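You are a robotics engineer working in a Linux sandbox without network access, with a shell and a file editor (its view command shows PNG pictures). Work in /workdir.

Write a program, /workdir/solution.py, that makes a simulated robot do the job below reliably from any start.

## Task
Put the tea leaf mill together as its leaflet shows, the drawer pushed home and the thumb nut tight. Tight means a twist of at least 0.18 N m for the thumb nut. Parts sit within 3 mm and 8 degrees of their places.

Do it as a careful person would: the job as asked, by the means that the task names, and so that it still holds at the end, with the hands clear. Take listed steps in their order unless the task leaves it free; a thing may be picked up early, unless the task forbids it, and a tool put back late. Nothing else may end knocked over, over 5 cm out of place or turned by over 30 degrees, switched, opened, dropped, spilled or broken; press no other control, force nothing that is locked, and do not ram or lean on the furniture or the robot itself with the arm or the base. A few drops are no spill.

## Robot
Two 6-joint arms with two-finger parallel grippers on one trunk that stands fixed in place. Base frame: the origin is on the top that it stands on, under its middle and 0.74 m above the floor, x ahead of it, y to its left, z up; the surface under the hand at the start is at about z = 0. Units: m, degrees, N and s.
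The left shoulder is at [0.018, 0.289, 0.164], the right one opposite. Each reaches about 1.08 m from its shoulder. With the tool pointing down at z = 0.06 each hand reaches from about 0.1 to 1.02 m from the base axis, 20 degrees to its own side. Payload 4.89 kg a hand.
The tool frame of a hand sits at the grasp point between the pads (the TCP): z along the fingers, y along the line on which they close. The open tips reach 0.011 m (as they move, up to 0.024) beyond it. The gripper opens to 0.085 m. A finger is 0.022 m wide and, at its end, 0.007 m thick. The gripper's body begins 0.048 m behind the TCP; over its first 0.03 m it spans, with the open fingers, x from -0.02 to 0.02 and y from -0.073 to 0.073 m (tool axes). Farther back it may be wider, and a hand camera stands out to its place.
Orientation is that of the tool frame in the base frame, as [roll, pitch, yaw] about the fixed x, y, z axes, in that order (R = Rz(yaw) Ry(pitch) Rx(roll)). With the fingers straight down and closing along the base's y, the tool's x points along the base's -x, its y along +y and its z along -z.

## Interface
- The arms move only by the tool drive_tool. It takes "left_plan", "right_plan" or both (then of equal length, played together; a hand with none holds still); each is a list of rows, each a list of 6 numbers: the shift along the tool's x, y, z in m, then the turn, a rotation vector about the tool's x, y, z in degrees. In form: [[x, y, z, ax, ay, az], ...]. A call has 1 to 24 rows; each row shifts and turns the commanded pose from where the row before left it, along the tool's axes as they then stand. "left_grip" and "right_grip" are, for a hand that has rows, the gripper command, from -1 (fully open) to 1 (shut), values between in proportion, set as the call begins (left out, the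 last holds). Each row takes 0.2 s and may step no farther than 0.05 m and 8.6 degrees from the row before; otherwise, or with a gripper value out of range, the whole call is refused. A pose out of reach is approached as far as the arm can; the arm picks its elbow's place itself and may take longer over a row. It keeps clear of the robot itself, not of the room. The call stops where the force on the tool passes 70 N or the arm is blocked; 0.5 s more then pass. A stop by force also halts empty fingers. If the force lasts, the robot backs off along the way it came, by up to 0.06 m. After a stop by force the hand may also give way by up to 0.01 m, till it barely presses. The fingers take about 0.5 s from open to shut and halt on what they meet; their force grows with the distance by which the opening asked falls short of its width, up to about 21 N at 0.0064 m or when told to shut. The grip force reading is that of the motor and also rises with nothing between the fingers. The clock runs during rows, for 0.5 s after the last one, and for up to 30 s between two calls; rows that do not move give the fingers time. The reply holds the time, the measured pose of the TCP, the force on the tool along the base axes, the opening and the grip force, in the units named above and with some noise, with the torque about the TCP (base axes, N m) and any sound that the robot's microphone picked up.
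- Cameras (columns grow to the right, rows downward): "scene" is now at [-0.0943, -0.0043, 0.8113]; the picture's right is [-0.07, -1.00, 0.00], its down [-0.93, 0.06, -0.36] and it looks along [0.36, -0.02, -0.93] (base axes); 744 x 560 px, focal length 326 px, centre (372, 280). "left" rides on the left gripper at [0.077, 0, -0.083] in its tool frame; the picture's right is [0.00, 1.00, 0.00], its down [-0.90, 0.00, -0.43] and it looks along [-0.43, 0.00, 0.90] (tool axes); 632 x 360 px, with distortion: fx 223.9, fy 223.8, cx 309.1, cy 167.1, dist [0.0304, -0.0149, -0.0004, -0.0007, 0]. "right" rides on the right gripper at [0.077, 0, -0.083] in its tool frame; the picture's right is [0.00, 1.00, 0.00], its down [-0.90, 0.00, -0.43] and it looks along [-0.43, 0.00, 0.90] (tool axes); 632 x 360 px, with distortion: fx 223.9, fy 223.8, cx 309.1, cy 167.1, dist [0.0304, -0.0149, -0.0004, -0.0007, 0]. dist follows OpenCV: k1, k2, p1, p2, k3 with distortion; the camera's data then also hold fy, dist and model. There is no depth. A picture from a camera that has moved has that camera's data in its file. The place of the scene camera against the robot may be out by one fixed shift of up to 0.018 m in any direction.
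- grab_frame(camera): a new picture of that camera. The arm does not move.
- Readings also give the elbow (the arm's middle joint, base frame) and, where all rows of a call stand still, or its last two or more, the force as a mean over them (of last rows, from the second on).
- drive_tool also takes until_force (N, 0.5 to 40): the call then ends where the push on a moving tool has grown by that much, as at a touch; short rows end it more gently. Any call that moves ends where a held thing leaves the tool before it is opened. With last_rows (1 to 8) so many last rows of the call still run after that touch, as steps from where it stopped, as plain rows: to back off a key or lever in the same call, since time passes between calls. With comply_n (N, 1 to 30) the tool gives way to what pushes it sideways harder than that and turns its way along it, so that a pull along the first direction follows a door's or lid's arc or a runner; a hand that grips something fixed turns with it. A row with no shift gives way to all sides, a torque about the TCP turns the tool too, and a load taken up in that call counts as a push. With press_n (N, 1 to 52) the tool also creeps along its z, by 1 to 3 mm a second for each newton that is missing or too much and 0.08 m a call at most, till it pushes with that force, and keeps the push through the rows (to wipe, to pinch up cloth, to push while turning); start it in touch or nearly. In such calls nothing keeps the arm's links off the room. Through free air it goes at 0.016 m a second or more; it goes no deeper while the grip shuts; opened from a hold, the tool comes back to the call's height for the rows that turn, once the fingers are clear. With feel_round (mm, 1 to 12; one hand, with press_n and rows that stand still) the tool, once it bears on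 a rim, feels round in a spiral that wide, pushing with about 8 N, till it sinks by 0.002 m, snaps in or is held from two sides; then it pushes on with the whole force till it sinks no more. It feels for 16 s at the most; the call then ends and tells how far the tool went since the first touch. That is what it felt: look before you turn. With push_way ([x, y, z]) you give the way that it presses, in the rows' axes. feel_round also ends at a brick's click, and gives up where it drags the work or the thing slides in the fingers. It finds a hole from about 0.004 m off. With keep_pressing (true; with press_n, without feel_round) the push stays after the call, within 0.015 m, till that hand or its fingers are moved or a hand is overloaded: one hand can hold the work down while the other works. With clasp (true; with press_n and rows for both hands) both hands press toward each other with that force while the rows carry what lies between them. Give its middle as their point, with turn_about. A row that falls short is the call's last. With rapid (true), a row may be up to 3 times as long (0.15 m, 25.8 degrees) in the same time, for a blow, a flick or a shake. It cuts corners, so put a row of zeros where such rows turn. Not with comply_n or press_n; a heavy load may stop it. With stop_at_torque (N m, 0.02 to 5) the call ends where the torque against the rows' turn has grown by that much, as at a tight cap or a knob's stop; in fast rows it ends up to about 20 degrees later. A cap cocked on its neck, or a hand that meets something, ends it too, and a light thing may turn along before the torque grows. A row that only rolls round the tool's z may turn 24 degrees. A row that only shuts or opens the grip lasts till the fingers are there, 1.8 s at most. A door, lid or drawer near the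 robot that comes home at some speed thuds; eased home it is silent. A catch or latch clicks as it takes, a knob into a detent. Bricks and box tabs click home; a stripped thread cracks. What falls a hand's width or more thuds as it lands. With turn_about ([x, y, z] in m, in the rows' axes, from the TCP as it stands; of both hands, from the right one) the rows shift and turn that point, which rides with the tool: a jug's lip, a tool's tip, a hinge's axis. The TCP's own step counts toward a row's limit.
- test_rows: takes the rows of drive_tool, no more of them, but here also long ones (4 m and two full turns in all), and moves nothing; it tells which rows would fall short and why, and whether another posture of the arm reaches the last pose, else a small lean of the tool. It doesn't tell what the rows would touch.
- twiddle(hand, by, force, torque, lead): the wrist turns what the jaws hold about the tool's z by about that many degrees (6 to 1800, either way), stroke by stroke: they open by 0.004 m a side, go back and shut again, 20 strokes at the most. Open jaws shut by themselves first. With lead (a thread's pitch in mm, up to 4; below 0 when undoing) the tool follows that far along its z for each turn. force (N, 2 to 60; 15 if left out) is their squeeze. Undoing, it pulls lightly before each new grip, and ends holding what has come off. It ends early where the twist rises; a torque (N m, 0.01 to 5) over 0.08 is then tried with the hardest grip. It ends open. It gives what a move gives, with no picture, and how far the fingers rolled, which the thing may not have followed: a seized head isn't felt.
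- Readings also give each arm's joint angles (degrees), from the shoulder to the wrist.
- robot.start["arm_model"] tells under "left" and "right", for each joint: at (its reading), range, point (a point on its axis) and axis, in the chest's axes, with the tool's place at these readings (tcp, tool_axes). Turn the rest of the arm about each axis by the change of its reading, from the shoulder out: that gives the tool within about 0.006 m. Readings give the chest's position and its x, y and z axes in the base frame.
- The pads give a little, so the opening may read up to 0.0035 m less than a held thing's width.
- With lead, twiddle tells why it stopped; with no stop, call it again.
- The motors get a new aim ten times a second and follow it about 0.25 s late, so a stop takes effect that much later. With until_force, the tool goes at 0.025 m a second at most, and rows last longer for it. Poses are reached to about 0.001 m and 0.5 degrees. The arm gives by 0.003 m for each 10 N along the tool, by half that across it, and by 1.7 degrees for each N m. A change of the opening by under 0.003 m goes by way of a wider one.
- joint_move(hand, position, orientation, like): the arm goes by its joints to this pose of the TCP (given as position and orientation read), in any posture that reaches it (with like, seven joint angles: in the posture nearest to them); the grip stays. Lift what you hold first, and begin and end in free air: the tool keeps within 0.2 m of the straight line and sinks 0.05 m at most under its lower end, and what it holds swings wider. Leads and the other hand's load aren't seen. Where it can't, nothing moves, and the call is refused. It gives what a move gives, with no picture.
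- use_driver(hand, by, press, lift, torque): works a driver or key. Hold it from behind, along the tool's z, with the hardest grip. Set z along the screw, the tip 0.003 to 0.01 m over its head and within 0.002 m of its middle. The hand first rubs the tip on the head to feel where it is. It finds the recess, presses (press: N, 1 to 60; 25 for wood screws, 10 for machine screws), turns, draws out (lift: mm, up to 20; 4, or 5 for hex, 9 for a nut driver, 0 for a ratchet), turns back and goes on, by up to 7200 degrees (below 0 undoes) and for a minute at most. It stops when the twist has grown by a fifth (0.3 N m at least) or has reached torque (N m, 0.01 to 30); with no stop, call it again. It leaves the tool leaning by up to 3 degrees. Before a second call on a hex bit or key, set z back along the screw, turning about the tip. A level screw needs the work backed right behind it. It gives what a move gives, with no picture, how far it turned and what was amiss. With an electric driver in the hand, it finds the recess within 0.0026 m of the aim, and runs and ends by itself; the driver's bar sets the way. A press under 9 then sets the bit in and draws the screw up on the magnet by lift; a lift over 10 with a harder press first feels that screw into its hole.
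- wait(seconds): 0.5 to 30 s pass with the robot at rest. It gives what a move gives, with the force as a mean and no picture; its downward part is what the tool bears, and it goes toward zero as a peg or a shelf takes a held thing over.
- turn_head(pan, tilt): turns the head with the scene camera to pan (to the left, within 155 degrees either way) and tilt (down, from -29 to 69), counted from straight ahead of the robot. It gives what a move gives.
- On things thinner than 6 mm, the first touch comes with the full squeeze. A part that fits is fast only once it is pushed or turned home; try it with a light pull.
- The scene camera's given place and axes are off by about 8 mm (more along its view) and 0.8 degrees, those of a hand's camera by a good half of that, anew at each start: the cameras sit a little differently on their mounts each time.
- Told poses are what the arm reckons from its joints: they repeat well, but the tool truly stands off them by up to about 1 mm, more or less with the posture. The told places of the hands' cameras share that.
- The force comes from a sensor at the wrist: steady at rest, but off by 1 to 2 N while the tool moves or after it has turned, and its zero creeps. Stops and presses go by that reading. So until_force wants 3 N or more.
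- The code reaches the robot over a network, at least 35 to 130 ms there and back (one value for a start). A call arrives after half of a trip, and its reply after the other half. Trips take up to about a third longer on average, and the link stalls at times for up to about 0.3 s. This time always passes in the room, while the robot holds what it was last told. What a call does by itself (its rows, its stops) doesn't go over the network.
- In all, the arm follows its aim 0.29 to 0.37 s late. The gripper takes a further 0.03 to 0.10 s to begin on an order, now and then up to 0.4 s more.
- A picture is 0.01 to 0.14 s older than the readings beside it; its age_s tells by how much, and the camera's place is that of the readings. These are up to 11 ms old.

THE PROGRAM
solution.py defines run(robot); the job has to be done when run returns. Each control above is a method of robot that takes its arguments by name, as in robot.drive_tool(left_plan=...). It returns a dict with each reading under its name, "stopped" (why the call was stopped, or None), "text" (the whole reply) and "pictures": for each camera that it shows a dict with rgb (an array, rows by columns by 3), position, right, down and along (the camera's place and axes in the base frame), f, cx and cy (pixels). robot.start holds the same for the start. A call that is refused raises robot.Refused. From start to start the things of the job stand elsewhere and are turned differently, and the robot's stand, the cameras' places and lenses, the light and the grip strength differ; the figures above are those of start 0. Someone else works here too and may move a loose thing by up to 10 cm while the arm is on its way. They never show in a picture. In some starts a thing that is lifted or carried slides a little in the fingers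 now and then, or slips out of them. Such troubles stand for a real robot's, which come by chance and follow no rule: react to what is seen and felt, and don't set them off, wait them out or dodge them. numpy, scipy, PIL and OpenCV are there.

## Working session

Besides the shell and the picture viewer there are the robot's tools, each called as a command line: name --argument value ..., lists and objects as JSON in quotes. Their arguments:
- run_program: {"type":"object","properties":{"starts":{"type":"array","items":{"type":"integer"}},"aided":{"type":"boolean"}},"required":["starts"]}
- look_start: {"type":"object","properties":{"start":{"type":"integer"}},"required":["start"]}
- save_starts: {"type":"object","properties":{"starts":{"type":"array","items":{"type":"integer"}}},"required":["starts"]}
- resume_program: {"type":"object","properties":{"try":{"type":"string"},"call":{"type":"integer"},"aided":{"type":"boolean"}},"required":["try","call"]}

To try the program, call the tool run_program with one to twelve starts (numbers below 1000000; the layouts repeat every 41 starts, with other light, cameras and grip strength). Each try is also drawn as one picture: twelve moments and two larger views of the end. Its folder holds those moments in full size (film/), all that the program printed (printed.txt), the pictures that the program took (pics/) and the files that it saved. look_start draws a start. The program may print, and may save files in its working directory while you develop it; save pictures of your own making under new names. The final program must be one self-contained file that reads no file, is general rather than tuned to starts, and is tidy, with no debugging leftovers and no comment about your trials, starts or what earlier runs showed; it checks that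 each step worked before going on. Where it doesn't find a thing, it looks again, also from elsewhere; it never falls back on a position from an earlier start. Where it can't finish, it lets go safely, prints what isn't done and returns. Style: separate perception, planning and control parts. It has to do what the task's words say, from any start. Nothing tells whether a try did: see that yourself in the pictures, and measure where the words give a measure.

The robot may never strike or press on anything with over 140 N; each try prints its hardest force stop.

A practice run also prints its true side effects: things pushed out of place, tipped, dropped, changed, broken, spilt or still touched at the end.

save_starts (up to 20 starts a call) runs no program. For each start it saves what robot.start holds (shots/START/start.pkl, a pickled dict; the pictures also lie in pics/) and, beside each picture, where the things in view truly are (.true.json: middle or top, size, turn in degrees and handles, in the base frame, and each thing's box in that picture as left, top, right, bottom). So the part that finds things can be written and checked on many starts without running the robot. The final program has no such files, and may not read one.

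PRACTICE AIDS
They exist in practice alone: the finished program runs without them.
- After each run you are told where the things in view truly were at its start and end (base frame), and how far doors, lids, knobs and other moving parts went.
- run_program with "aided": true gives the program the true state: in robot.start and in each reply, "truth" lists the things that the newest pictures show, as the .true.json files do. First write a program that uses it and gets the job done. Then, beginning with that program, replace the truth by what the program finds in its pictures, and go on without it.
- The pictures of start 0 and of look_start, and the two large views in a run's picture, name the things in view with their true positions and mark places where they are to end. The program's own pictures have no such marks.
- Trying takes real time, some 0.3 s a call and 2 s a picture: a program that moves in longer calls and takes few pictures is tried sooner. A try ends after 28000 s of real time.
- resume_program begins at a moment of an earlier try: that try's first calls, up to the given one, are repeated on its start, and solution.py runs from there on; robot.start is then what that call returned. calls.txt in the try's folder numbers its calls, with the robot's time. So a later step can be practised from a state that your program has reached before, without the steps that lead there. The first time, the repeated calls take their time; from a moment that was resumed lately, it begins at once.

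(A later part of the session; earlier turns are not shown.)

```bash
cd /workdir; sed -n 330,600p src/d_planning.py; cat dev/x_log.py dev/lg.py dev/build.py
```

```text
    return np.r_[goal.p - tool_frame([0, 0, 0, yaw, tilt])(load.in_tool.p), yaw, tilt]


def drawer_states(load, mill, yaw=None, play=0.001):
    """The held drawer before its slot, this far over the slot's floor, and then as far in as the fingers allow."""
    out = placing_state(load, mill * Frame((0, -0.105, DRAWER.seat[2] + play)), yaw)
    return out, shifted(out, mill.R[:, 1] * (-0.08 - mill.local(out[:3])[1]))


def pushing_states(mill, yaw, tilt):
    """Shut fingers behind the knob of the half open drawer, and then on the knob with the drawer home."""
    across, _, pointing = tool_frame([0, 0, 0, yaw, tilt]).R.T
    corner = tip_reach(0) * pointing + 0.011 * across * np.sign(across @ mill.R[:, 1])
    return [np.r_[mill((0, y, 0.029)) - corner, yaw, tilt] for y in (KNOB_HOME - 0.053, KNOB_HOME)]


def backed_off(state, distance):
    return shifted(state, -distance * tool_axes(state)[:, 2])


def raised(state, height):
    return np.r_[state[:2], max(state[2], height), state[3:]]


def from_above(way, height=PERCH):
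    """The way, led in to from a perch straight over its first state."""
    return [*np.linspace(raised(way[0], height), way[0], 4)[:-1], *way]


def gape(hold):
    """The opening with which the fingers go round a hold."""
    return min(hold.width + 0.024, FULL_OPENING)


def slack_grip(hold):
    """The opening with which they let go of it."""
    return min(hold.width + 0.016, FULL_OPENING)


@dataclass
class Choice:
    """A way for one hand (states, the first of them reached through free air), and a rest for the other."""

    side: str
    way: np.ndarray
    rest: np.ndarray
    score: float


@dataclass
class Grasp:
    """How a part is to be taken up, and how it will then sit in the hand."""

    choice: Choice
    load: Load


class Planner:
    """Chooses among ways for the hands."""

    ENOUGH = 0.015  # a gap beyond this is no better

    def __init__(self, world, arms):
        self.world = world
        self.arms = arms  # by side: they tell their present state and opening
        self.linkages = {side: arm.linkage for side, arm in arms.items()}

    def imagining(self, moved):
        """A planner for the world with some things elsewhere."""
        return Planner(replace(self.world, places={**self.world.places, **moved}), self.arms)

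    def space(self, side, opening, load=None, rest=None):
        other = OTHER[side]
        rest = self.arms[other].state if rest is None else rest
        return Space(self.world, self.linkages[side], opening, load, arm_capsules(self.linkages[other], rest))

    def rests(self, side):
        """States in which an idle arm may wait, swung to all sides."""
        linkage = self.linkages[side]
        options = []
        for swing in linkage.side * np.array([0, 15, 30, 45, 65, 90, 125, -30, -60]):
            foot = linkage.base * (1, 1, 0) + linkage.tool_offset * heading(swing - 90 * linkage.side)
            options.append([[*(foot + reach * heading(swing) + z * UP), swing, 0] for reach, z in
                            ((0.62, 0.45), (0.48, 0.5), (0.34, 0.45), (0.34, 0.62), (0.26, 0.7))])
        options = np.array(options)
        clear = Space(self.world, linkage, FULL_OPENING).gaps(options.reshape(-1, 5)).reshape(len(options), -1) >= 0
        clear &= (options[..., 0] > -0.25) & (options[..., 0] < 0.72) & (options[..., 1] > -0.8)
        return np.array([states[fine.argmax()] for states, fine in zip(options, clear) if fine.any()])

    def home(self, side, other_states):
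        """The first of a hand's rests that leaves room for the other arm in all of these states."""
        rests = self.rests(side)
        gaps = np.min([self.space(side, FULL_OPENING, None, state).gaps(rests) for state in other_states], axis=0)
        return first(rest for rest, gap in zip(rests, gaps) if gap >= 0.01)

    def moves(self, choice):
        """The legs (side, corners) that bring the idle hand to its rest and the other to the chosen way, or None."""
        side, other = choice.side, OTHER[choice.side]
        go, rest = (side, choice.way[0]), (other, choice.rest)
        passing = between(self.arms[other].state, choice.rest, 0.08, 20)
        homes = [(side, self.home(side, states)) for states in ([choice.rest], passing)]
        homes += [(side, state) for state in self.rests(side)[3:6]]
        for plan in ([rest, go], *([home, rest, go] for home in homes if home[1] is not None)):
            states, legs = {hand: arm.state for hand, arm in self.arms.items()}, []
            for hand, goal in plan:
                if np.abs((goal - states[hand]) * (300, 300, 300, 1, 1)).max() > 1.5 or goal is go[1]:
                    space = self.space(hand, self.arms[hand].opening, self.world.loads.get(hand), states[OTHER[hand]])
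                    legs.append((hand, space.route(states[hand], goal)))
                    states[hand] = goal
                    if not legs[-1][1]:
                        break
            else:
                return legs
        return None

    def choose(self, side, ways, opening, load=None, close=True, touching=(), costs=0.0):
        """The clearest of the ways, less its cost, or None where none is clear."""
        linkage, other = self.linkages[side], OTHER[side]
        ways = np.array(ways, float)
        for way in ways:
            way[:, 3] += linkage.unwound(way[0])[3] - way[0, 3]
        costs = costs + 1e-5 * np.abs(ways[:, 0, 3] - self.arms[side].state[3])

        def gaps(space):
            return space.gaps(ways.reshape(-1, 5), close, touching).reshape(len(ways), -1).min(axis=1)

        alone = gaps(Space(self.world, linkage, opening, load))
        ways, alone, costs = ways[alone >= 0], alone[alone >= 0], costs[alone >= 0]
        hope = np.max(np.minimum(alone, self.ENOUGH) - costs, initial=-np.inf)
        best, tries, idle = None, 4, self.arms[other].state
        rests = [idle] * bool(idle[2] > 0.4 or other in self.world.loads) + list(self.rests(other))
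        for count, rest in enumerate(rests if len(ways) else ()):
            bother = 0.005 + 0.0005 * count if count else 0.0
            bar = best.score if best else -np.inf
            if hope - bother <= bar or not tries:
                break
            space = self.space(side, opening, load, rest)
            together = gaps(space)
            scores = np.where(together >= 0, np.minimum(alone, np.minimum(together + 0.008, self.ENOUGH)) - costs, -np.inf)
            if scores.max() - bother > bar:
                way, home = ways[scores.argmax()], self.home(side, [rest])
                if home is not None and space.route(home, way[0]):
                    best = Choice(side, way, rest, scores.max() - bother)
                else:
                    tries -= 1
        return best

    def viewing(self, side, target, bearing, slant, distance):
        """A state from which the camera looks at the target, as near to this bearing and slant as may be."""
        changes = list(itertools.product(np.arange(-180, 180, 20), (0, 12), (0, 0.06, 0.14), (0, 180)))
        ways = [[viewing_state(target, bearing + turn + about, (slant - steeper) * (-1 if about else 1), distance + back)]
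                for turn, steeper, back, about in changes]
        costs = np.abs(changes) @ (4e-4, 6e-4, 0.1, 1e-5)
        return self.choose(side, ways, self.arms[side].opening, self.world.loads.get(side), close=False, costs=costs)

    def grasps(self, side, part, for_fitting):
        """Clear grasps of a part where it stands, the best liked first."""
        place = self.world.places[part]
        for hold in part.holds if for_fitting else part.spare_holds:
            for tilt, yaws in itertools.product(hold.tilts, [[place.yaw + yaw] for yaw in hold.yaws] or [ALL_YAWS]):
                grips = [holding_state(hold, place, yaw, tilt) for yaw in yaws]
                ways = [from_above([backed_off(grip, back) for back in (0.07, 0.045, 0.02, 0)], height)
                        for height in (PERCH, 0.14) for grip in grips]
                choice = self.choose(side, ways, gape(hold), touching=(part,), costs=np.repeat((0, 0.01), len(grips)))
                if choice:
                    yield Grasp(choice, Load(part, hold, tool_frame(choice.way[-1]).inverse() * place, for_fitting))

    def fitting(self, side, load):
        """The way that brings a held part to its seat."""
        part, seat = load.part, self.world.seat(load.part)
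        if part is DRAWER:
            out, inside = drawer_states(load, self.world.places[MILL])
            ways = [from_above([out, inside, *pushing_states(self.world.places[MILL], *out[3:])])]
        elif part is NUT:
            seated = placing_state(load, seat, self.linkages[side].swing(placing_state(load, seat, 0)))
            ways = [from_above([seated + (0, 0, 0, roll, 0) for roll in (0, *range(-150, 151, 30), 0)])]
        else:
            states = [placing_state(load, seat, yaw) for yaw in (ALL_YAWS if part.round else [None])]
            ways = [from_above([state], state[2] + SPINDLE_TIP + 0.03 - part.seat[2]) for state in states]
        return self.choose(side, ways, slack_grip(load.hold), load, touching=(MILL, part, *self.world.fitted))

    def pushing(self):
        """A way that pushes the drawer home."""
        mill = self.world.places[MILL]
        ways = [from_above(pushing_states(mill, mill.yaw + yaw, tilt)) for yaw, tilt in ((90, 0), (-90, -32), (-90, -42))]
        return first(self.choose(side, ways, 0.0, touching=(MILL, *self.world.fitted)) for side in SIDES)

    def direct(self, part):
        """A grasp from which the part can be fitted, or None."""
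        return first(grasp for side in SIDES for grasp in self.grasps(side, part, True) if self.fitting(side, grasp.load))

    def fittable(self, part):
        """Whether there is room at the mill to fit the part, wherever it comes from."""
        return any(self.fitting(side, Load(part, hold, tool_frame(holding_state(hold, Frame(), yaw, tilt)).inverse()))
                   for side in SIDES for hold in part.holds for tilt in hold.tilts for yaw in hold.yaws or (0,))

    def free_spots(self, part):
        """Places on the table with room round them, those near the part and the middle first."""
        spots = np.array(list(itertools.product(np.arange(0.16, 0.5, 0.035), np.arange(-0.35, 0.36, 0.035), [0.01])))
        room = [thing_distance(thing, place.local(spots)) for thing, place in self.world.places.items()
                if thing is not part]
        room += [np.linalg.norm((spots - linkage.base)[:, :2], axis=1) - 0.22 for linkage in self.linkages.values()]
        spots = spots[np.min(room, axis=0) > part.radius + 0.035] * (1, 1, 0)
        last = self.world.last_seen[part]
        far = np.linalg.norm(spots - last.p, axis=1) + 0.7 * np.linalg.norm(spots - (0.3, 0, 0), axis=1)
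        return [Frame.upright(*point, last.yaw + turn) * Frame(-part.middle * (1, 1, 0))
                for point in spots[np.argsort(far)][:25]
                for turn in ((0,) if part.round else (0, 45, -45, 90, -90, 135, -135, 180))]

    def setting_down(self, side, load, spot):
        ways = [from_above([placing_state(load, spot, yaw)]) for yaw in (ALL_YAWS if load.part.round else [None])]
        return self.choose(side, ways, slack_grip(load.hold), load, touching=(load.part,))

    def handy(self, part, spot):
        """Whether the part could be fitted from this spot, with room to spare."""
        grasp = self.imagining({part: spot}).direct(part)
        return grasp is not None and grasp.choice.score > 0.004

    def parking(self, side, load):
        """A way to set a held part down, if possible where it is handy."""
        options = ((spot, self.setting_down(side, load, spot)) for spot in self.free_spots(load.part))
        anywhere = None
        for spot, choice in options:
            if choice and self.handy(load.part, spot):
                return choice
            anywhere = anywhere or choice
        return anywhere

    def relay(self, part):
        """A grasp that takes the part from an awkward place to a handy one, or None."""
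        grasps = [grasp for side in SIDES for grasp in itertools.islice(self.grasps(side, part, False), 3)]
        grasps.sort(key=lambda grasp: (grasp.choice.side != SIDES[0]) * 0.01 - min(grasp.choice.score, 0.008))
        for spot in self.free_spots(part) if grasps else ():
            grasp = first(grasp for grasp in grasps if self.setting_down(grasp.choice.side, grasp.load, spot))
            if grasp and self.handy(part, spot):
                return grasp
        return None

    def mill_move(self, parts):
        """The way that turns the mill by its spindle, and shifts it a little if need be, till these parts can be fitted."""
        mill, hold = self.world.places[MILL], MILL.holds[0]
        shifts = [np.zeros(3), *(heading(np.arange(0, 360, 45)) * 0.035)]
        moves = sorted(itertools.product((0, 25, -25, 50, -50, 80, -80, 110, -110, 145, -145, 180, -180), shifts),
                       key=lambda move: abs(move[0]) + 2000 * np.linalg.norm(move[1]))
        for turn, shift in moves[1:] if HOPPER not in self.world.fitted else ():
            steps = np.linspace(0, 1, 3 + abs(turn) // 12)
            places = [Frame.upright(*(mill.p + shift * k), mill.yaw + turn * k) for k in steps]
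            there = self.imagining({MILL: places[-1]})
            if not self._mill_passes(places) or not all(there.fittable(part) for part in parts):
                continue
            ways = []
            for yaw in ALL_YAWS:
                grips = [holding_state(hold, place, yaw + turn * k, 0) for place, k in zip(places, steps)]
                ways.append([raised(grips[0], PERCH), *grips, raised(grips[-1], PERCH)])
            choice = first(self.choose(side, ways, gape(hold), touching=(MILL, *self.world.fitted)) for side in SIDES)
            if choice:
                return choice
        return None

    def _mill_passes(self, places):
        corners = np.array(square(0.066, 0.012))
        outline = np.concatenate([np.linspace(a, b, 12) for a, b in zip(corners, np.roll(corners, 1, axis=0))])
        points = np.array([place(outline) for place in places])
        gaps = [thing_distance(thing, place.local(points)) for thing, place in self.world.places.items()
                if thing is not MILL]
        gaps = np.min([*gaps, capsule_distances(points, MAST).min(axis=2)], axis=(0, 2))
        return gaps.min() >= min(0.008, gaps[0] - 0.001)
# ---- development logging ----
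import pickle as _pk, time as _tm, traceback as _tb, builtins as _bi, os as _os
_BY={p.name:p for p in STEPS}; _BY['leaflet']=LEAFLET; _BY['leaf mill base']=MILL
_LOG=open('log.txt','w'); _S=dict(T={},n=0,job=None,t0=_tm.time())
def _log(*a): _bi.print(*a,file=_LOG,flush=True)
def print(*a): _bi.print('[%.0f]'%_S['job'].link.readings['t'],*[str(x)[:150] for x in a]); _log('PRINT',*a)
def _true(th):
    c=np.array(th['centre']); n=th['name']; F=Frame.upright(c[0],c[1],th['foot_top_z'][0],th['yaw'])
    if n=='leaflet': return Frame.upright(c[0],c[1],0,th['yaw']+90)*Frame((-0.0965,0,0))
    return F*Frame({'powder drawer':(0,0.0105,0),'mill crank':(-0.0365,0,0)}.get(n,(0,0,0)))
def _tw(F): return np.r_[F.p*1000,Rotation.from_matrix(F.R).as_rotvec(degrees=True)].round(1).tolist()
def _plain(F): return (F.p,F.R)
class _Robot:
    def __init__(s,r): s._r=r; s.start=r.start; s.Refused=r.Refused; s.calls=0
    def __getattr__(s,name):
        def f(**k):
            r=getattr(s._r,name)(**k); s.calls+=1; job=_S['job']
            for th in r.get('truth') or []: _S['T'][th['name']]=th
            if name=='grab_frame':
                _S['n']+=1; w=job.world; side=k['camera']; m=job.eyes.mounts[side]; ld=w.loads.get(side)
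                _pk.dump(dict(side=side,pic=dict(r['pictures'][side]),last={a:b for a,b in job.link.readings.items() if a not in('pictures','truth')},truth=r.get('truth'),known=dict(_S['T']),mount=m and _plain(m),
                    places={t.name:_plain(p) for t,p in w.places.items()},fitted=[t.name for t in w.fitted],table=w.table,
                    load=ld and (ld.part.name,_plain(ld.in_tool),ld.hold.width,ld.taken and _plain(ld.taken),ld.looked and _plain(ld.looked)),step=_S.get('step')),open('v%03d.pkl'%_S['n'],'wb'))
                _log('  #%d picture v%03d %s'%(s.calls,_S['n'],side))
            elif 'right_position' in r:
                side=k.get('hand') or ('left' if 'left_plan' in k else 'right'); job.link.readings=r; a=job.hands.arms[side]
                _log('  #%d t%.1f %s %s %d rows %s'%(s.calls,r['t'],name,side[0],len(k.get(side+'_plan',())),{x:(y if not isinstance(y,float) else round(y,2)) for x,y in k.items() if not x.endswith('plan') and x not in('push_way','hand')} or ''),
                     (a.state*[1e3,1e3,1e3,1,1]).round(1).tolist(),'F',r[side+'_force'],'M',r[side+'_moment'],'o',r[side+'_opening'],(r['stopped'] or '')[:200],
                     {x:y for x,y in r.items() if not x.startswith(('left','right','chest','head')) and x not in('t','text','stopped','truth','pictures')} or '')
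                if name=='twiddle' or 'feel_round' in k: _log('     TEXT',' | '.join(l for l in r['text'].split('\n') if not l.startswith(('left','right','chest','head')))[:600])
            return r
        return f
def _trace(cls,name):
    f=getattr(cls,name)
    def g(self,*a,**k):
        t=_tm.process_time(); _S['step']=name
        _log('>>',name,*[x.name if isinstance(x,Thing) else x.part.name if isinstance(x,Load) else '%s %s score %.3f'%(x.side,(x.way[-1]*[1e3,1e3,1e3,1,1]).round(0).tolist(),x.score) if isinstance(x,Choice) else x if isinstance(x,str) else '' for x in a])
        return f(self,*a,**k)
    setattr(cls,name,g)
for _c,_ns in ((Job,'take set_down turn_mill put_on tighten slide_in push_home check get_clear stand_up'),(Eyes,'survey seek calibrate find_front')):
    for _n in _ns.split():
        if hasattr(_c,_n): _trace(_c,_n)
_take_in=take_in
def take_in(world,view,*a,**k):
    shown=_take_in(world,view,*a,**k); out=[]
    if _S.get('quiet'): return shown
    for t,b in shown.items():
        th=_S['T'].get(t.name); e=''
        if th: e=' e%s'%((b.place.p-_true(th).p)[:2]*1000).round(1).tolist()+('' if t.round else ' y%.1f'%wrap(b.place.yaw-th['yaw']))+(' TILT%d'%th['tilt'] if th['tilt']>3 else '')
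        else: e=' @%s'%(b.place.p[:2]*1000).round(0).tolist()+('' if t.round else ' y%.0f'%b.place.yaw)
        out.append('%s c%.2f s%.2f v%.1f%s'%(t.name.split()[-1],b.colour,b.support,b.share,e))
    _log('     shown:',' | '.join(out),'; missing',[t.name.split()[-1] for t in SEARCH_ORDER if world.loose(t) and t not in world.places]); return shown
_follow=follow_load
def follow_load(view,load,*a):
    first=load.looked is None; b=_follow(view,load,*a); th=_S['T'].get(load.part.name); P=view.hand*load.in_tool
    _log('     load:','FIRST' if first else '','s%.2f n%d'%(b.support,b.points),'seen-vs-used',_tw(P.inverse()*b.place),'change',_tw(load.taken.inverse()*load.in_tool),th and 'true-used %s tilt %s'%(((_true(th).p-P.p)*1000).round(1).tolist(),th['tilt'])); return b
_seat=seat_check
def seat_check(view,world,part):
    r=_seat(view,world,part); th=_S['T'].get(part.name); m=_S['T'].get(MILL.name)
    _log('     seat:',part.name,'s%.2f n%d'%(r[0].support,r[0].points),_tw(r[1]),th and m and 'true %s tilt %s'%(_tw((_true(m)*Frame(part.seat)).inverse()*_true(th)),th['tilt'])); return r
_front=front_of
def front_of(signs):
    r=_front(signs); _log('     front',r,[' '.join('%d:%.1f/%.2f'%(k,*x) for k,x in enumerate(s) if x[0]) for s in signs]); return r
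_cal=calibrate
def calibrate(world,views):
    _S['quiet']=True; r=_cal(world,views); _S['quiet']=False; _log('     MOUNT',r and _tw(r))
    for v in views: take_in(world,v)
    return r
_leaf=find_leaflet
def find_leaflet(views):
    r=_leaf(views); th=_S['T'].get('leaflet'); _log('     LEAFLET',r and _tw(r),r and th and _tw(_true(th).inverse()*r),'wall',_S['job'].world.wall,_S['job'].world.table.round(3).tolist()); return r
_init=Job.__init__
def _job_init(self,robot): _S['job']=self; _init(self,robot)
Job.__init__=_job_init
_run=run
def run(robot):
    for th in robot.start.get('truth') or []: _S['T'][th['name']]=th
    r=_Robot(robot)
    try: _run(r)
    except Exception: _bi.print(_tb.format_exc()[-1500:]); _log(_tb.format_exc())
    print('end; calls %d pictures %d real %.0f s cpu %.0f s'%(r.calls,_S['n'],_tm.time()-_S['t0'],_tm.process_time()))
import sys,re
# lg.py run from_t to_t [width]: compact log
f,a,b=sys.argv[1],float(sys.argv[2]),float(sys.argv[3]); w=int(sys.argv[4]) if len(sys.argv)>4 else 200; t=0
keep=sys.argv[5].split(',') if len(sys.argv)>5 else None
for l in open('runs/%s/log.txt'%f):
    m=re.match(r'  #\d+ t([\d.]+)',l)
    if m: t=float(m.group(1))
    if a<=t<=b:
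        l=re.sub(r' M \[[^]]*\]','',l.rstrip()).replace('drive_tool ','').replace('right_','').replace('left_','').replace(', ',' ').replace(' ; missing []','').replace("'","").replace('the commanded pose is now the measured one','')
        if keep and 'shown:' in l: l='     shown: '+' | '.join(x for x in l[12:].split(' | ') if x.split()[0:1] and x.split()[0] in keep)+(' ;'+l.split(';')[-1] if 'missing' in l else '')
        l=re.sub(r'seen-vs-used \[[^]]*\] ','',l); l=re.sub(r'stopped in row (\d+) \(\w+ hand\): ',r'STOP\1 ',l).replace('the force on the tool changed by as much as was asked','force').replace('until_force','uf')
        if 'picture' in l: print(l.split()[2],end=' '); continue
        print(l.strip()[:w])
import sys,glob
parts=sorted(glob.glob('/workdir/src/[a-z]_*.py'))
src=''.join(open(p).read() for p in parts)
open('/workdir/dev/sol.py','w').write(src)
if len(sys.argv)>1:
    extra=''.join('\n\n'+open(a).read() for a in sys.argv[1:] if a!='final')
    open('/workdir/solution.py','w').write(src+extra)
```

```bash
cd /workdir; python3 dev/lg.py 018_start17 40 330 230 base,drawer,cone,ring | cut -c1-230 | head -230
```

```text
#19 t47.6 r 10 rows  [287.5 82.2 225.4 -52.8 -31.9] F [1.0 0.0 0.5] o 0.0852
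#20 t48.9 r 2 rows {grip: -0.88} [287.3 82.1 225.3 -52.8 -31.9] F [1.4 0.1 -0.1] o 0.08
v009 shown: base c0.59 s0.91 v0.3 e[0.3 -0.1] y0.5 | drawer c0.95 s0.88 v1.0 e[0.7 -0.0] y0.4 | ring c0.92 s0.85 v1.0 e[0.3 0.7] | cone c0.81 s0.89 v0.4 e[0.5 1.1]
#22 t55.0 r 24 rows {uf: 5.0} [287.6 81.5 109.3 -52.8 -31.9] F [0.4 0.4 0.9] o 0.08
#23 t56.7 r 5 rows {uf: 5.0} [287.7 80.3 89.6 -52.3 -32.0] F [-0.2 -0.2 0.0] o 0.08
#24 t58.4 r 5 rows {uf: 5.0} [282.1 90.1 73.1 -52.3 -31.9] F [-0.4 -0.4 -0.1] o 0.08
v010 shown: base c0.51 s0.89 v0.2 e[0.4 -0.8] y0.6 | drawer c0.93 s0.92 v1.0 e[0.9 0.2] y0.3 | ring c0.94 s0.91 v0.9 e[0.8 1.5] | cone c0.91 s0.90 v1.0 e[1.3 1.4]
#26 t62.1 r 12 rows {uf: 5.0} [266.1 110.9 30.2 -52.8 -31.9] F [-0.1 0.8 0.4] o 0.08
#27 t63.8 r 3 rows {grip: 1.0} [266.3 110.8 30.6 -52.8 -31.9] F [0.0 0.3 3.4] o 0.0564
v011 load: FIRST s0.94 n629 change [0.0 0.0 0.0 0.0 0.0 0.0] true-used [-1.4 0.5 -0.0] tilt 0
shown: ring c0.93 s0.77 v0.7 e[1.1 1.3] | cone c0.68 s0.88 v1.0 e[0.7 0.8]
#29 t65.5 r 3 rows  [265.0 111.4 39.8 -52.8 -31.9] F [0.3 0.5 -0.9] o 0.0564
#30 t67.4 r 6 rows  [283.8 85.5 90.6 -52.8 -32.3] F [0.1 0.3 -0.2] o 0.0564
#31 t69.5 r 7 rows  [287.6 82.2 225.0 -52.8 -32.0] F [0.1 0.3 -0.7] o 0.0564
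>> slide_in right [281.0 -107.0 44.0 -33.0 -32.0] score 0.014 powder drawer
#32 t72.2 r 10 rows  [316.4 -130.2 225.1 -33.7 -31.9] F [-0.8 0.2 -0.6] o 0.0564
v012 load:  s0.86 n629 change [0.5 -0.4 0.1 0.1 0.0 0.1] true-used [-1.6 0.1 0.4] tilt 0
shown: base c0.54 s0.84 v0.4 e[0.6 0.1] y0.4 | ring c0.89 s0.81 v1.0 e[-0.4 2.2] | cone c0.99 s0.98 v1.0 e[0.1 2.4]
#34 t73.7 r 1 rows  [315.1 -129.8 225.1 -33.7 -31.9] F [-1.0 1.0 -0.7] o 0.0564
#35 t79.2 r 24 rows {uf: 5.0} [315.0 -129.4 106.8 -33.7 -31.9] F [0.1 -0.6 -0.3] o 0.0564
#36 t82.7 r 14 rows {uf: 5.0} [316.1 -130.1 46.7 -33.7 -31.9] F [0.0 0.8 -0.4] o 0.0564
v013 load:  s0.89 n626 change [0.2 -0.2 -0.2 0.4 0.0 0.0] true-used [-1.0 0.1 0.1] tilt 0
shown: base c0.70 s0.91 v0.5 e[0.4 0.4] y0.5
#38 t84.3 r 2 rows  [311.5 -126.4 46.6 -33.2 -31.2] F [0.3 -0.2 -0.2] o 0.0564
#39 t85.8 r 11 rows {uf: 3} [301.1 -119.9 46.8 -33.3 -31.2] F [-0.3 0.2 -0.8] o 0.0564 STOP4 force; the commanded pose now lies on the rows line as far along as the tool got {STOP4 "force; the commanded pose now lies on the rows l
v014 load:  s0.83 n626 change [0.7 -0.5 0.0 0.1 0.0 -0.0] true-used [-1.8 -0.1 -0.9] tilt 1
shown: base c0.85 s0.84 v0.5 e[0.6 0.7] y0.5
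#41 t88.0 r 5 rows {uf: 5.0} [315.7 -129.1 46.1 -33.8 -31.8] F [-0.4 0.4 0.4] o 0.0564
PRINT Setback: the drawer does not go in
>> get_clear
#42 t93.5 r 24 rows {uf: 12} [315.6 -129.5 164.6 -33.8 -31.8] F [0.4 -0.4 -0.7] o 0.0564
#43 t97.0 r 14 rows {uf: 12} [315.1 -129.7 225.6 -33.7 -31.7] F [0.1 -0.2 -0.6] o 0.0564
>> slide_in right [281.0 -105.0 44.0 -34.0 -32.0] score 0.015 powder drawer
#44 t97.9 r 1 rows  [316.0 -129.1 224.5 -33.3 -32.2] F [0.1 0.3 -0.6] o 0.0564
v015 load:  s0.86 n619 change [0.7 -1.5 -2.5 -3.1 -0.0 -0.0] true-used [-2.1 0.3 -1.5] tilt 3
shown: base c0.56 s0.83 v0.4 e[1.0 0.1] y0.4 | ring c0.89 s0.82 v1.0 e[0.0 2.0] | cone c0.99 s0.89 v1.0 e[0.2 2.2]
#46 t99.9 r 2 rows  [316.1 -130.5 224.4 -33.8 -35.1] F [0.4 0.4 -0.4] o 0.0564
#47 t105.4 r 24 rows {uf: 5.0} [317.0 -130.4 104.1 -33.8 -35.0] F [0.3 0.0 -0.2] o 0.0564
#48 t108.5 r 12 rows {uf: 5.0} [316.6 -130.3 49.8 -33.2 -34.9] F [-0.3 0.4 -0.2] o 0.0564
v016 load:  s0.90 n608 change [0.5 -2.7 -4.5 -5.2 -0.0 -0.1] true-used [-2.3 1.3 -2.2] tilt 3
shown: base c0.69 s0.89 v0.6 e[0.7 0.2] y0.5
#50 t110.1 r 2 rows {uf: 5.0} [316.6 -129.6 50.0 -33.4 -37.4] F [-0.1 -0.5 -0.8] o 0.0564
v017 load:  s0.88 n609 change [0.4 -2.4 -4.1 -5.4 -0.0 0.0] true-used [-1.7 1.0 -0.1] tilt 1
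shown: base c0.74 s0.90 v0.6 e[0.6 0.3] y0.5
#52 t111.6 r 2 rows  [311.8 -127.3 49.7 -33.9 -37.3] F [0.1 -0.5 -0.7] o 0.0564
#53 t112.8 r 12 rows {uf: 3} [308.7 -124.7 49.5 -33.8 -37.3] F [-0.3 0.6 -0.5] o 0.0564 STOP3 force; the commanded pose now lies on the rows line as far along as the tool got {STOP3 "force; the commanded pose now lies on the rows 
v018 load:  s0.89 n605 change [0.4 -2.9 -4.3 -5.5 -0.0 0.0] true-used [-1.3 0.3 -0.4] tilt 1
shown: base c0.74 s0.91 v0.6 e[1.2 -0.1] y0.2
#55 t114.6 r 3 rows {uf: 5.0} [316.0 -130.2 50.3 -33.7 -37.2] F [-0.2 -0.4 -0.7] o 0.0564
PRINT Setback: the drawer does not go in
>> get_clear
#56 t120.1 r 24 rows {uf: 12} [317.3 -131.5 169.8 -33.3 -37.7] F [-0.2 0.2 -0.8] o 0.0564
#57 t123.4 r 13 rows {uf: 12} [316.4 -130.1 225.1 -33.9 -36.9] F [0.1 -0.5 -0.6] o 0.0564
>> slide_in right [280.0 -106.0 41.0 -34.0 -37.0] score 0.015 powder drawer
#58 t124.3 r 1 rows  [314.2 -130.0 225.1 -33.9 -37.5] F [0.7 -0.5 -0.2] o 0.0564
v019 load:  s0.92 n591 change [0.3 -4.2 -7.0 -9.2 -0.0 0.1] true-used [-2.6 1.2 -3.2] tilt 5
shown: base c0.65 s0.81 v0.3 e[1.4 -0.1] y0.2 | ring c0.90 s0.81 v1.0 e[-0.3 2.3] | cone c1.00 s0.96 v1.0 e[0.3 2.5]
#60 t126.1 r 2 rows  [315.9 -129.9 225.4 -33.8 -41.3] F [0.2 -0.1 -0.2] o 0.0564
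#61 t131.6 r 24 rows {uf: 5.0} [316.5 -130.7 106.0 -33.8 -41.3] F [-0.4 -0.2 -0.3] o 0.0564
#62 t134.9 r 13 rows {uf: 5.0} [315.8 -129.9 46.7 -33.8 -41.3] F [0.0 0.2 -0.6] o 0.0564
v020 load:  s0.90 n591 change [0.4 -4.5 -7.1 -9.5 -0.0 -0.1] true-used [-1.5 0.9 -0.7] tilt 1
shown: base c0.69 s0.72 v0.6 e[1.2 0.0] y0.2
#64 t136.6 r 2 rows  [310.4 -127.2 46.5 -33.8 -41.7] F [-0.1 -0.2 -0.9] o 0.0564
#65 t138.0 r 12 rows {uf: 3} [303.8 -123.0 46.3 -33.9 -41.8] F [0.1 0.5 -0.1] o 0.0564 STOP4 force; the commanded pose now lies on the rows line as far along as the tool got {STOP4 "force; the commanded pose now lies on the rows l
v021 load:  s0.86 n594 change [0.3 -4.6 -7.8 -9.4 -0.0 -0.3] true-used [-1.3 0.8 0.1] tilt 1
shown: base c0.67 s0.80 v0.7 e[1.3 0.3] y0.2
#67 t139.9 r 4 rows {uf: 5.0} [315.2 -129.7 46.0 -33.3 -41.3] F [-0.3 -0.4 -0.3] o 0.0564
PRINT Setback: the drawer does not go in
>> get_clear
#68 t145.4 r 24 rows {uf: 12} [314.6 -128.8 165.1 -33.3 -41.3] F [-0.1 0.1 -1.0] o 0.0564
#69 t148.7 r 13 rows {uf: 12} [315.5 -129.7 225.0 -33.3 -41.2] F [0.0 -0.3 -0.6] o 0.0564
>> slide_in right [281.0 -106.0 40.0 -34.0 -41.0] score 0.013 powder drawer
#70 t149.6 r 1 rows  [315.5 -129.7 224.9 -33.3 -41.3] F [0.1 -0.3 -0.6] o 0.0564
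v022 load:  s0.89 n593 change [0.5 -4.4 -7.2 -9.4 -0.0 0.0] true-used [-1.1 0.6 -0.8] tilt 1
shown: ring c0.93 s0.85 v1.0 e[0.1 2.3] | cone c0.99 s0.94 v1.0 e[0.4 2.3]
#72 t151.4 r 1 rows  [316.1 -130.8 224.8 -33.8 -41.7] F [-0.2 0.0 -0.2] o 0.0564
#73 t156.9 r 24 rows {uf: 5.0} [315.5 -129.8 107.4 -33.8 -41.3] F [-0.2 -0.4 0.6] o 0.0564
#74 t160.2 r 13 rows {uf: 5.0} [315.3 -129.4 49.4 -33.8 -41.3] F [0.1 0.4 -0.8] o 0.0564
v023 load:  s0.90 n593 change [0.5 -4.4 -7.0 -9.4 -0.0 -0.0] true-used [-2.0 0.3 -0.5] tilt 1
shown: base c0.73 s0.86 v0.6 e[1.0 0.3] y0.2
#76 t161.8 r 2 rows  [310.4 -127.3 48.4 -33.8 -41.7] F [0.5 0.2 -0.9] o 0.0564
#77 t165.1 r 12 rows {uf: 3} [269.3 -99.7 47.7 -33.8 -41.7] F [-0.4 0.5 -0.6] o 0.0564 STOP12 force; the commanded pose now lies on the rows line as far along as the tool got {STOP12 "force; the commanded pose now lies on the rows
v024 load:  s0.45 n596 change [0.8 -4.2 -7.5 -9.3 -0.0 -0.2] true-used [-1.8 -0.1 0.4] tilt 1
shown: base c0.67 s0.81 v0.6 e[1.1 0.4] y0.3
#79 t166.9 r 2 rows {grip: -0.69} [269.4 -99.6 48.9 -33.8 -41.2] F [-0.4 0.3 -0.3] o 0.0724
>> push_home
#80 t170.6 r 15 rows {uf: 5.0} [324.9 -135.7 38.8 -33.8 -41.2] F [0.1 -0.1 0.6] o 0.0724
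#81 t172.5 r 3 rows {grip: 1.0} [324.9 -135.7 38.6 -33.8 -41.6] F [-0.1 -0.1 0.8] o 0.0
#82 t175.9 r 13 rows {uf: 3} [280.9 -105.8 39.2 -33.8 -41.6] F [0.3 0.0 0.0] o 0.0 STOP13 force; the commanded pose now lies on the rows line as far along as the tool got {STOP13 "force; the commanded pose now lies on the rows lin
#83 t177.2 r 3 rows  [293.6 -114.0 39.3 -33.9 -41.2] F [0.0 0.2 0.2] o 0.0
#84 t179.6 r 9 rows  [292.9 -114.8 225.6 -33.9 -41.3] F [0.0 0.1 -0.3] o 0.0
#85 t181.3 r 2 rows {grip: -1.0} [293.0 -114.8 225.5 -33.9 -41.4] F [-0.1 0.1 -0.3] o 0.0852
>> check powder drawer
#86 t186.9 r 24 rows  [281.8 -106.5 217.8 145.5 15.7] F [-5.8 1.9 -1.4] o 0.0852
#87 t187.8 r 1 rows  [281.6 -106.5 218.2 146.1 15.9] F [-5.8 2.1 -1.3] o 0.0852
v025 shown: base c0.52 s0.86 v1.0 e[0.8 0.9] y0.3 | ring c0.92 s0.75 v1.0 e[-0.3 2.0] | cone c0.99 s0.95 v1.0 e[-0.4 2.5]
seat: powder drawer s0.89 n57 [-0.1 0.1 0.0 -0.0 -0.0 -0.0] true [-0.4 -0.3 0.0 0.0 0.0 0.0] tilt 0
>> take right [391.0 173.0 28.0 165.0 -32.0] score 0.015 burr cone
#89 t191.4 r 7 rows  [281.6 112.1 257.2 162.5 -26.2] F [-6.0 -0.1 -0.9] o 0.0852
#90 t192.9 r 4 rows  [354.9 182.0 225.7 165.1 -31.9] F [-5.4 -0.3 -0.3] o 0.0852
#91 t194.2 r 2 rows {grip: -0.32} [354.8 181.9 225.7 165.1 -31.9] F [-5.5 -0.1 -0.2] o 0.056
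v026 shown: base c0.68 s0.90 v0.6 e[0.2 -0.6] y0.5 | ring c0.76 s0.98 v0.4 e[0.3 0.1] | cone c0.87 s0.97 v1.0 e[0.2 1.0]
#93 t200.1 r 24 rows {uf: 5.0} [355.9 181.8 107.1 165.1 -31.9] F [-0.3 0.4 0.1] o 0.056
#94 t202.0 r 6 rows {uf: 5.0} [355.7 181.4 86.5 165.0 -32.3] F [0.0 0.6 0.1] o 0.056
#95 t203.6 r 5 rows {uf: 5.0} [366.6 178.7 70.3 165.1 -31.9] F [-0.4 -0.8 -0.1] o 0.056
v027 shown: cone c0.86 s0.98 v1.0 e[-0.2 1.4]
#97 t206.9 r 11 rows {uf: 5.0} [390.8 172.1 27.5 165.1 -31.9] F [0.5 0.2 0.5] o 0.056
#98 t208.4 r 3 rows {grip: 1.0} [390.8 172.2 27.6 165.1 -31.9] F [0.4 0.0 0.6] o 0.0308
v028 load: FIRST s0.92 n130 change [0.0 0.0 0.0 0.0 0.0 0.0] true-used [0.2 -0.4 -0.0] tilt 0
shown:
#100 t210.0 r 3 rows  [391.1 172.0 37.7 165.1 -32.3] F [0.0 0.5 -0.8] o 0.0308
#101 t211.7 r 5 rows  [361.2 180.4 88.2 164.7 -32.3] F [0.6 0.2 -0.7] o 0.0308
#102 t213.8 r 7 rows  [355.0 182.9 225.4 164.7 -31.6] F [0.3 0.4 -0.7] o 0.0308
>> put_on right [194.0 -53.0 103.0 165.0 -32.0] score 0.015 burr cone
#103 t217.1 r 13 rows  [195.3 -54.0 226.3 165.3 -32.3] F [0.0 0.5 -0.7] o 0.0308
v029 load:  s0.91 n127 change [0.1 0.1 0.5 -0.0 0.1 -0.0] true-used [0.4 -0.2 -0.3] tilt 0
shown: base c0.56 s0.95 v0.5 e[1.1 0.8] y-0.0 | ring c0.83 s0.90 v1.0 e[-0.0 -0.7]
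#105 t218.6 r 1 rows  [195.3 -51.5 226.3 164.9 -32.0] F [0.6 0.0 -0.1] o 0.0308
#106 t220.4 r 6 rows {uf: 5.0} [194.9 -51.8 204.8 165.3 -32.0] F [-0.2 0.3 -0.4] o 0.0308
v030 load:  s0.92 n130 change [-0.1 -0.0 0.4 -0.0 0.0 -0.0] true-used [0.3 -0.1 -0.6] tilt 1
shown: base c0.57 s0.93 v0.5 e[0.6 1.0] y0.2 | ring c0.85 s0.84 v1.0 e[-0.5 0.1]
#108 t222.0 r 2 rows  [194.2 -50.8 201.6 164.8 -32.0] F [-0.1 0.5 -0.4] o 0.0308
#109 t223.7 r 20 rows {uf: 10} [194.3 -50.8 183.3 164.7 -31.9] F [-0.4 -0.1 -0.9] o 0.0308 STOP6 force; the commanded pose now lies on the rows line as far along as the tool got {STOP6 "force; the commanded pose now lies on the ro
v031 load:  s0.88 n131 change [0.2 0.0 0.3 0.1 -0.2 -0.0] true-used [0.6 -0.1 -0.0] tilt 1
shown: base c0.59 s0.93 v0.5 e[0.7 0.9] y0.3 | ring c0.85 s0.79 v1.0 e[-0.4 0.0]
#111 t236.8 r 2 rows {press_n: 8 feel_round: 3} [194.4 -51.3 118.4 164.8 -32.0] F [-3.2 -2.3 1.5] o 0.0308
TEXT t: 236.8
PRINT Setback: the burr cone does not go down
>> get_clear
#112 t242.1 r 23 rows {uf: 12} [195.1 -51.4 224.2 164.8 -31.9] F [0.0 -0.2 -0.8] o 0.0308
>> put_on right [195.0 -51.0 102.0 165.0 -32.0] score 0.015 burr cone
#113 t243.2 r 2 rows  [194.8 -50.8 227.7 165.3 -32.3] F [0.4 -0.1 -0.5] o 0.0308
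v032 load:  s0.91 n131 change [-0.2 -0.1 0.6 0.0 -0.0 -0.0] true-used [0.2 -0.2 -0.7] tilt 1
shown: base c0.48 s0.95 v0.5 e[0.8 0.9] y0.2 | ring c0.84 s0.85 v1.0 e[-0.7 -0.8]
#115 t244.5 r 1 rows  [195.0 -50.8 227.7 164.7 -31.6] F [0.1 0.0 -0.7] o 0.0308
#116 t246.4 r 6 rows {uf: 5.0} [195.4 -51.4 204.4 164.8 -31.9] F [0.0 0.1 0.3] o 0.0308
v033 load:  s0.92 n130 change [-0.0 -0.2 0.2 0.1 -0.0 -0.0] true-used [0.6 0.4 0.0] tilt 0
shown: base c0.59 s0.94 v0.5 e[0.9 0.8] y0.2 | ring c0.84 s0.79 v1.0 e[-0.6 -0.5]
#118 t247.9 r 2 rows  [194.5 -52.2 201.8 165.3 -32.2] F [0.0 0.4 -0.4] o 0.0308
#119 t252.6 r 20 rows {uf: 10} [194.7 -51.1 108.7 164.7 -31.9] F [-3.6 -3.6 1.7] o 0.0308
#120 t254.3 r 2 rows {grip: -0.13} [194.7 -51.2 108.7 164.7 -31.9] F [0.1 -0.6 0.1] o 0.0484
#121 t256.4 r 7 rows  [195.1 -49.9 226.1 164.7 -32.2] F [-0.1 -0.2 -0.4] o 0.0484
>> check burr cone
#122 t258.8 r 8 rows  [236.1 -74.9 226.6 146.5 16.1] F [-0.4 2.3 -1.5] o 0.0484
v034 shown: base c0.52 s0.89 v1.0 e[0.3 1.4] y0.3 | ring c0.91 s0.73 v1.0 e[0.1 1.7]
seat: burr cone s0.91 n58 [0.1 -0.2 0.9 -0.0 0.0 -0.0] true [0.8 0.6 0.0 0.0 0.0 4.0] tilt 0
>> take right [267.0 273.0 32.0 225.0 -32.0] score 0.014 burr ring
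#124 t262.8 r 13 rows  [241.5 245.6 223.7 224.8 -31.9] F [0.6 -0.4 -0.3] o 0.0484
#125 t264.1 r 2 rows {grip: -0.69} [241.7 246.0 224.4 224.9 -31.9] F [0.6 -0.5 -0.4] o 0.0724
v035 shown: ring c1.00 s0.89 v1.0 e[1.0 0.1]
#127 t269.9 r 24 rows {uf: 5.0} [242.0 245.8 106.0 224.9 -31.9] F [0.0 -0.1 0.2] o 0.0724
#128 t271.3 r 4 rows {uf: 5.0} [242.0 245.3 91.0 224.9 -31.9] F [0.2 -0.2 0.0] o 0.0724
#129 t273.0 r 5 rows {uf: 5.0} [249.4 252.1 74.2 225.3 -31.9] F [-0.4 0.3 -0.4] o 0.0724
v036 shown: ring c0.99 s0.74 v1.0 e[0.9 0.2]
#131 t276.4 r 12 rows {uf: 5.0} [267.7 270.6 31.8 224.9 -32.2] F [0.0 -0.2 0.5] o 0.0724
#132 t278.3 r 3 rows {grip: 1.0} [267.7 270.6 32.0 224.8 -32.2] F [0.1 -0.5 0.4] o 0.0472
v037 load: FIRST s0.80 n222 change [0.0 0.0 0.0 0.0 0.0 0.0] true-used [-0.1 0.1 -0.0] tilt 0
shown:
#134 t279.9 r 3 rows  [267.0 271.4 42.2 224.9 -32.2] F [0.4 0.0 -0.5] o 0.0472
#135 t281.7 r 6 rows  [245.4 248.7 93.3 225.0 -31.8] F [0.0 -0.4 -1.1] o 0.0472
#136 t283.8 r 7 rows  [240.4 246.4 225.0 225.0 -31.8] F [0.0 -0.4 -0.4] o 0.0472
>> put_on right [197.0 -56.0 107.0 210.0 -32.0] score 0.015 burr ring
#137 t287.3 r 14 rows  [197.7 -55.6 230.3 210.2 -32.2] F [-0.3 0.0 -0.7] o 0.0472
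v038 load:  s0.77 n222 change [-0.3 -0.4 -2.4 0.2 -0.1 0.0] true-used [-0.8 -0.1 -1.9] tilt 3
shown: base c0.38 s0.90 v0.3 e[0.3 1.0] y0.2
#139 t289.1 r 1 rows  [197.5 -55.6 230.3 210.2 -32.2] F [0.1 -0.1 0.1] o 0.0472
#140 t290.8 r 5 rows {uf: 5.0} [198.1 -55.3 213.0 209.7 -31.8] F [-0.6 0.3 -0.2] o 0.0472
v039 load:  s0.77 n219 change [-0.5 -0.7 -2.9 -0.6 -0.8 -0.0] true-used [-0.6 -0.1 -3.0] tilt 3
shown: base c0.48 s0.87 v0.4 e[0.1 0.9] y0.3
#142 t292.5 r 2 rows  [197.0 -55.9 208.8 209.7 -31.7] F [0.1 0.2 -0.4] o 0.0472
#143 t297.6 r 22 rows {uf: 10} [197.2 -55.9 110.8 210.1 -32.2] F [-0.5 -0.9 7.2] o 0.0472
#144 t299.2 r 2 rows {grip: -0.5} [197.1 -56.0 110.8 210.2 -32.2] F [-0.3 0.0 -0.3] o 0.0644
#145 t301.5 r 8 rows  [198.3 -55.4 230.2 210.2 -31.8] F [-0.4 0.0 -0.7] o 0.0644
>> check burr ring
#146 t304.5 r 11 rows  [236.3 -75.5 222.5 146.5 16.3] F [-1.6 2.5 -1.4] o 0.0644
v040 shown: base c0.53 s0.90 v1.0 e[0.2 1.3] y0.3
seat: burr ring s0.88 n109 [-0.1 -0.2 0.3 -0.0 0.0 -0.0] true [0.0 0.0 0.0 0.0 0.0 -15.0] tilt 0
>> take right [389.0 14.0 47.0 150.0 -32.0] score 0.015 copper hopper
#148 t307.7 r 8 rows  [356.7 32.8 225.3 149.8 -31.9] F [-0.5 -0.4 -0.1] o 0.0644
#149 t309.0 r 2 rows {grip: -0.93} [356.6 32.8 225.2 149.7 -32.3] F [-0.7 -0.4 -0.2] o 0.0824
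v041 shown:
#151 t314.9 r 24 rows {uf: 5.0} [357.3 32.5 109.0 150.2 -32.0] F [0.1 0.3 -0.3] o 0.0824
#152 t315.8 r 1 rows {uf: 5.0} [356.9 31.1 105.7 150.2 -31.9] F [-0.2 0.0 0.2] o 0.0824
#153 t317.5 r 5 rows {uf: 5.0} [366.6 26.0 90.6 150.1 -31.7] F [0.2 0.5 -0.1] o 0.0824
v042 shown:
#155 t321.0 r 12 rows {uf: 5.0} [388.4 13.2 46.9 150.0 -32.3] F [0.2 -0.1 0.2] o 0.0824
#156 t322.4 r 3 rows {grip: 1.0} [388.5 13.5 47.1 149.8 -32.3] F [0.1 -0.8 2.8] o 0.0572
v043 load: FIRST s0.99 n269 change [0.0 0.0 0.0 0.0 0.0 0.0] true-used [0.5 -0.1 -0.0] tilt 0
shown:
#158 t324.4 r 4 rows  [388.6 13.3 56.7 149.9 -31.9] F [0.3 -0.7 -0.8] o 0.0572
#159 t326.1 r 5 rows  [361.3 29.4 107.3 150.0 -32.1] F [0.5 -0.9 -0.8] o 0.0572
#160 t328.9 r 6 rows  [356.9 31.5 225.4 150.0 -31.9] F [-0.1 -0.8 -0.5] o 0.0 STOP6 the held thing left the tool;  {heard: thud STOP6 the held thing left the tool; }
PRINT Setback: STOP6 the held thing left the tool;
>> get_clear
>> seek copper hopper
```

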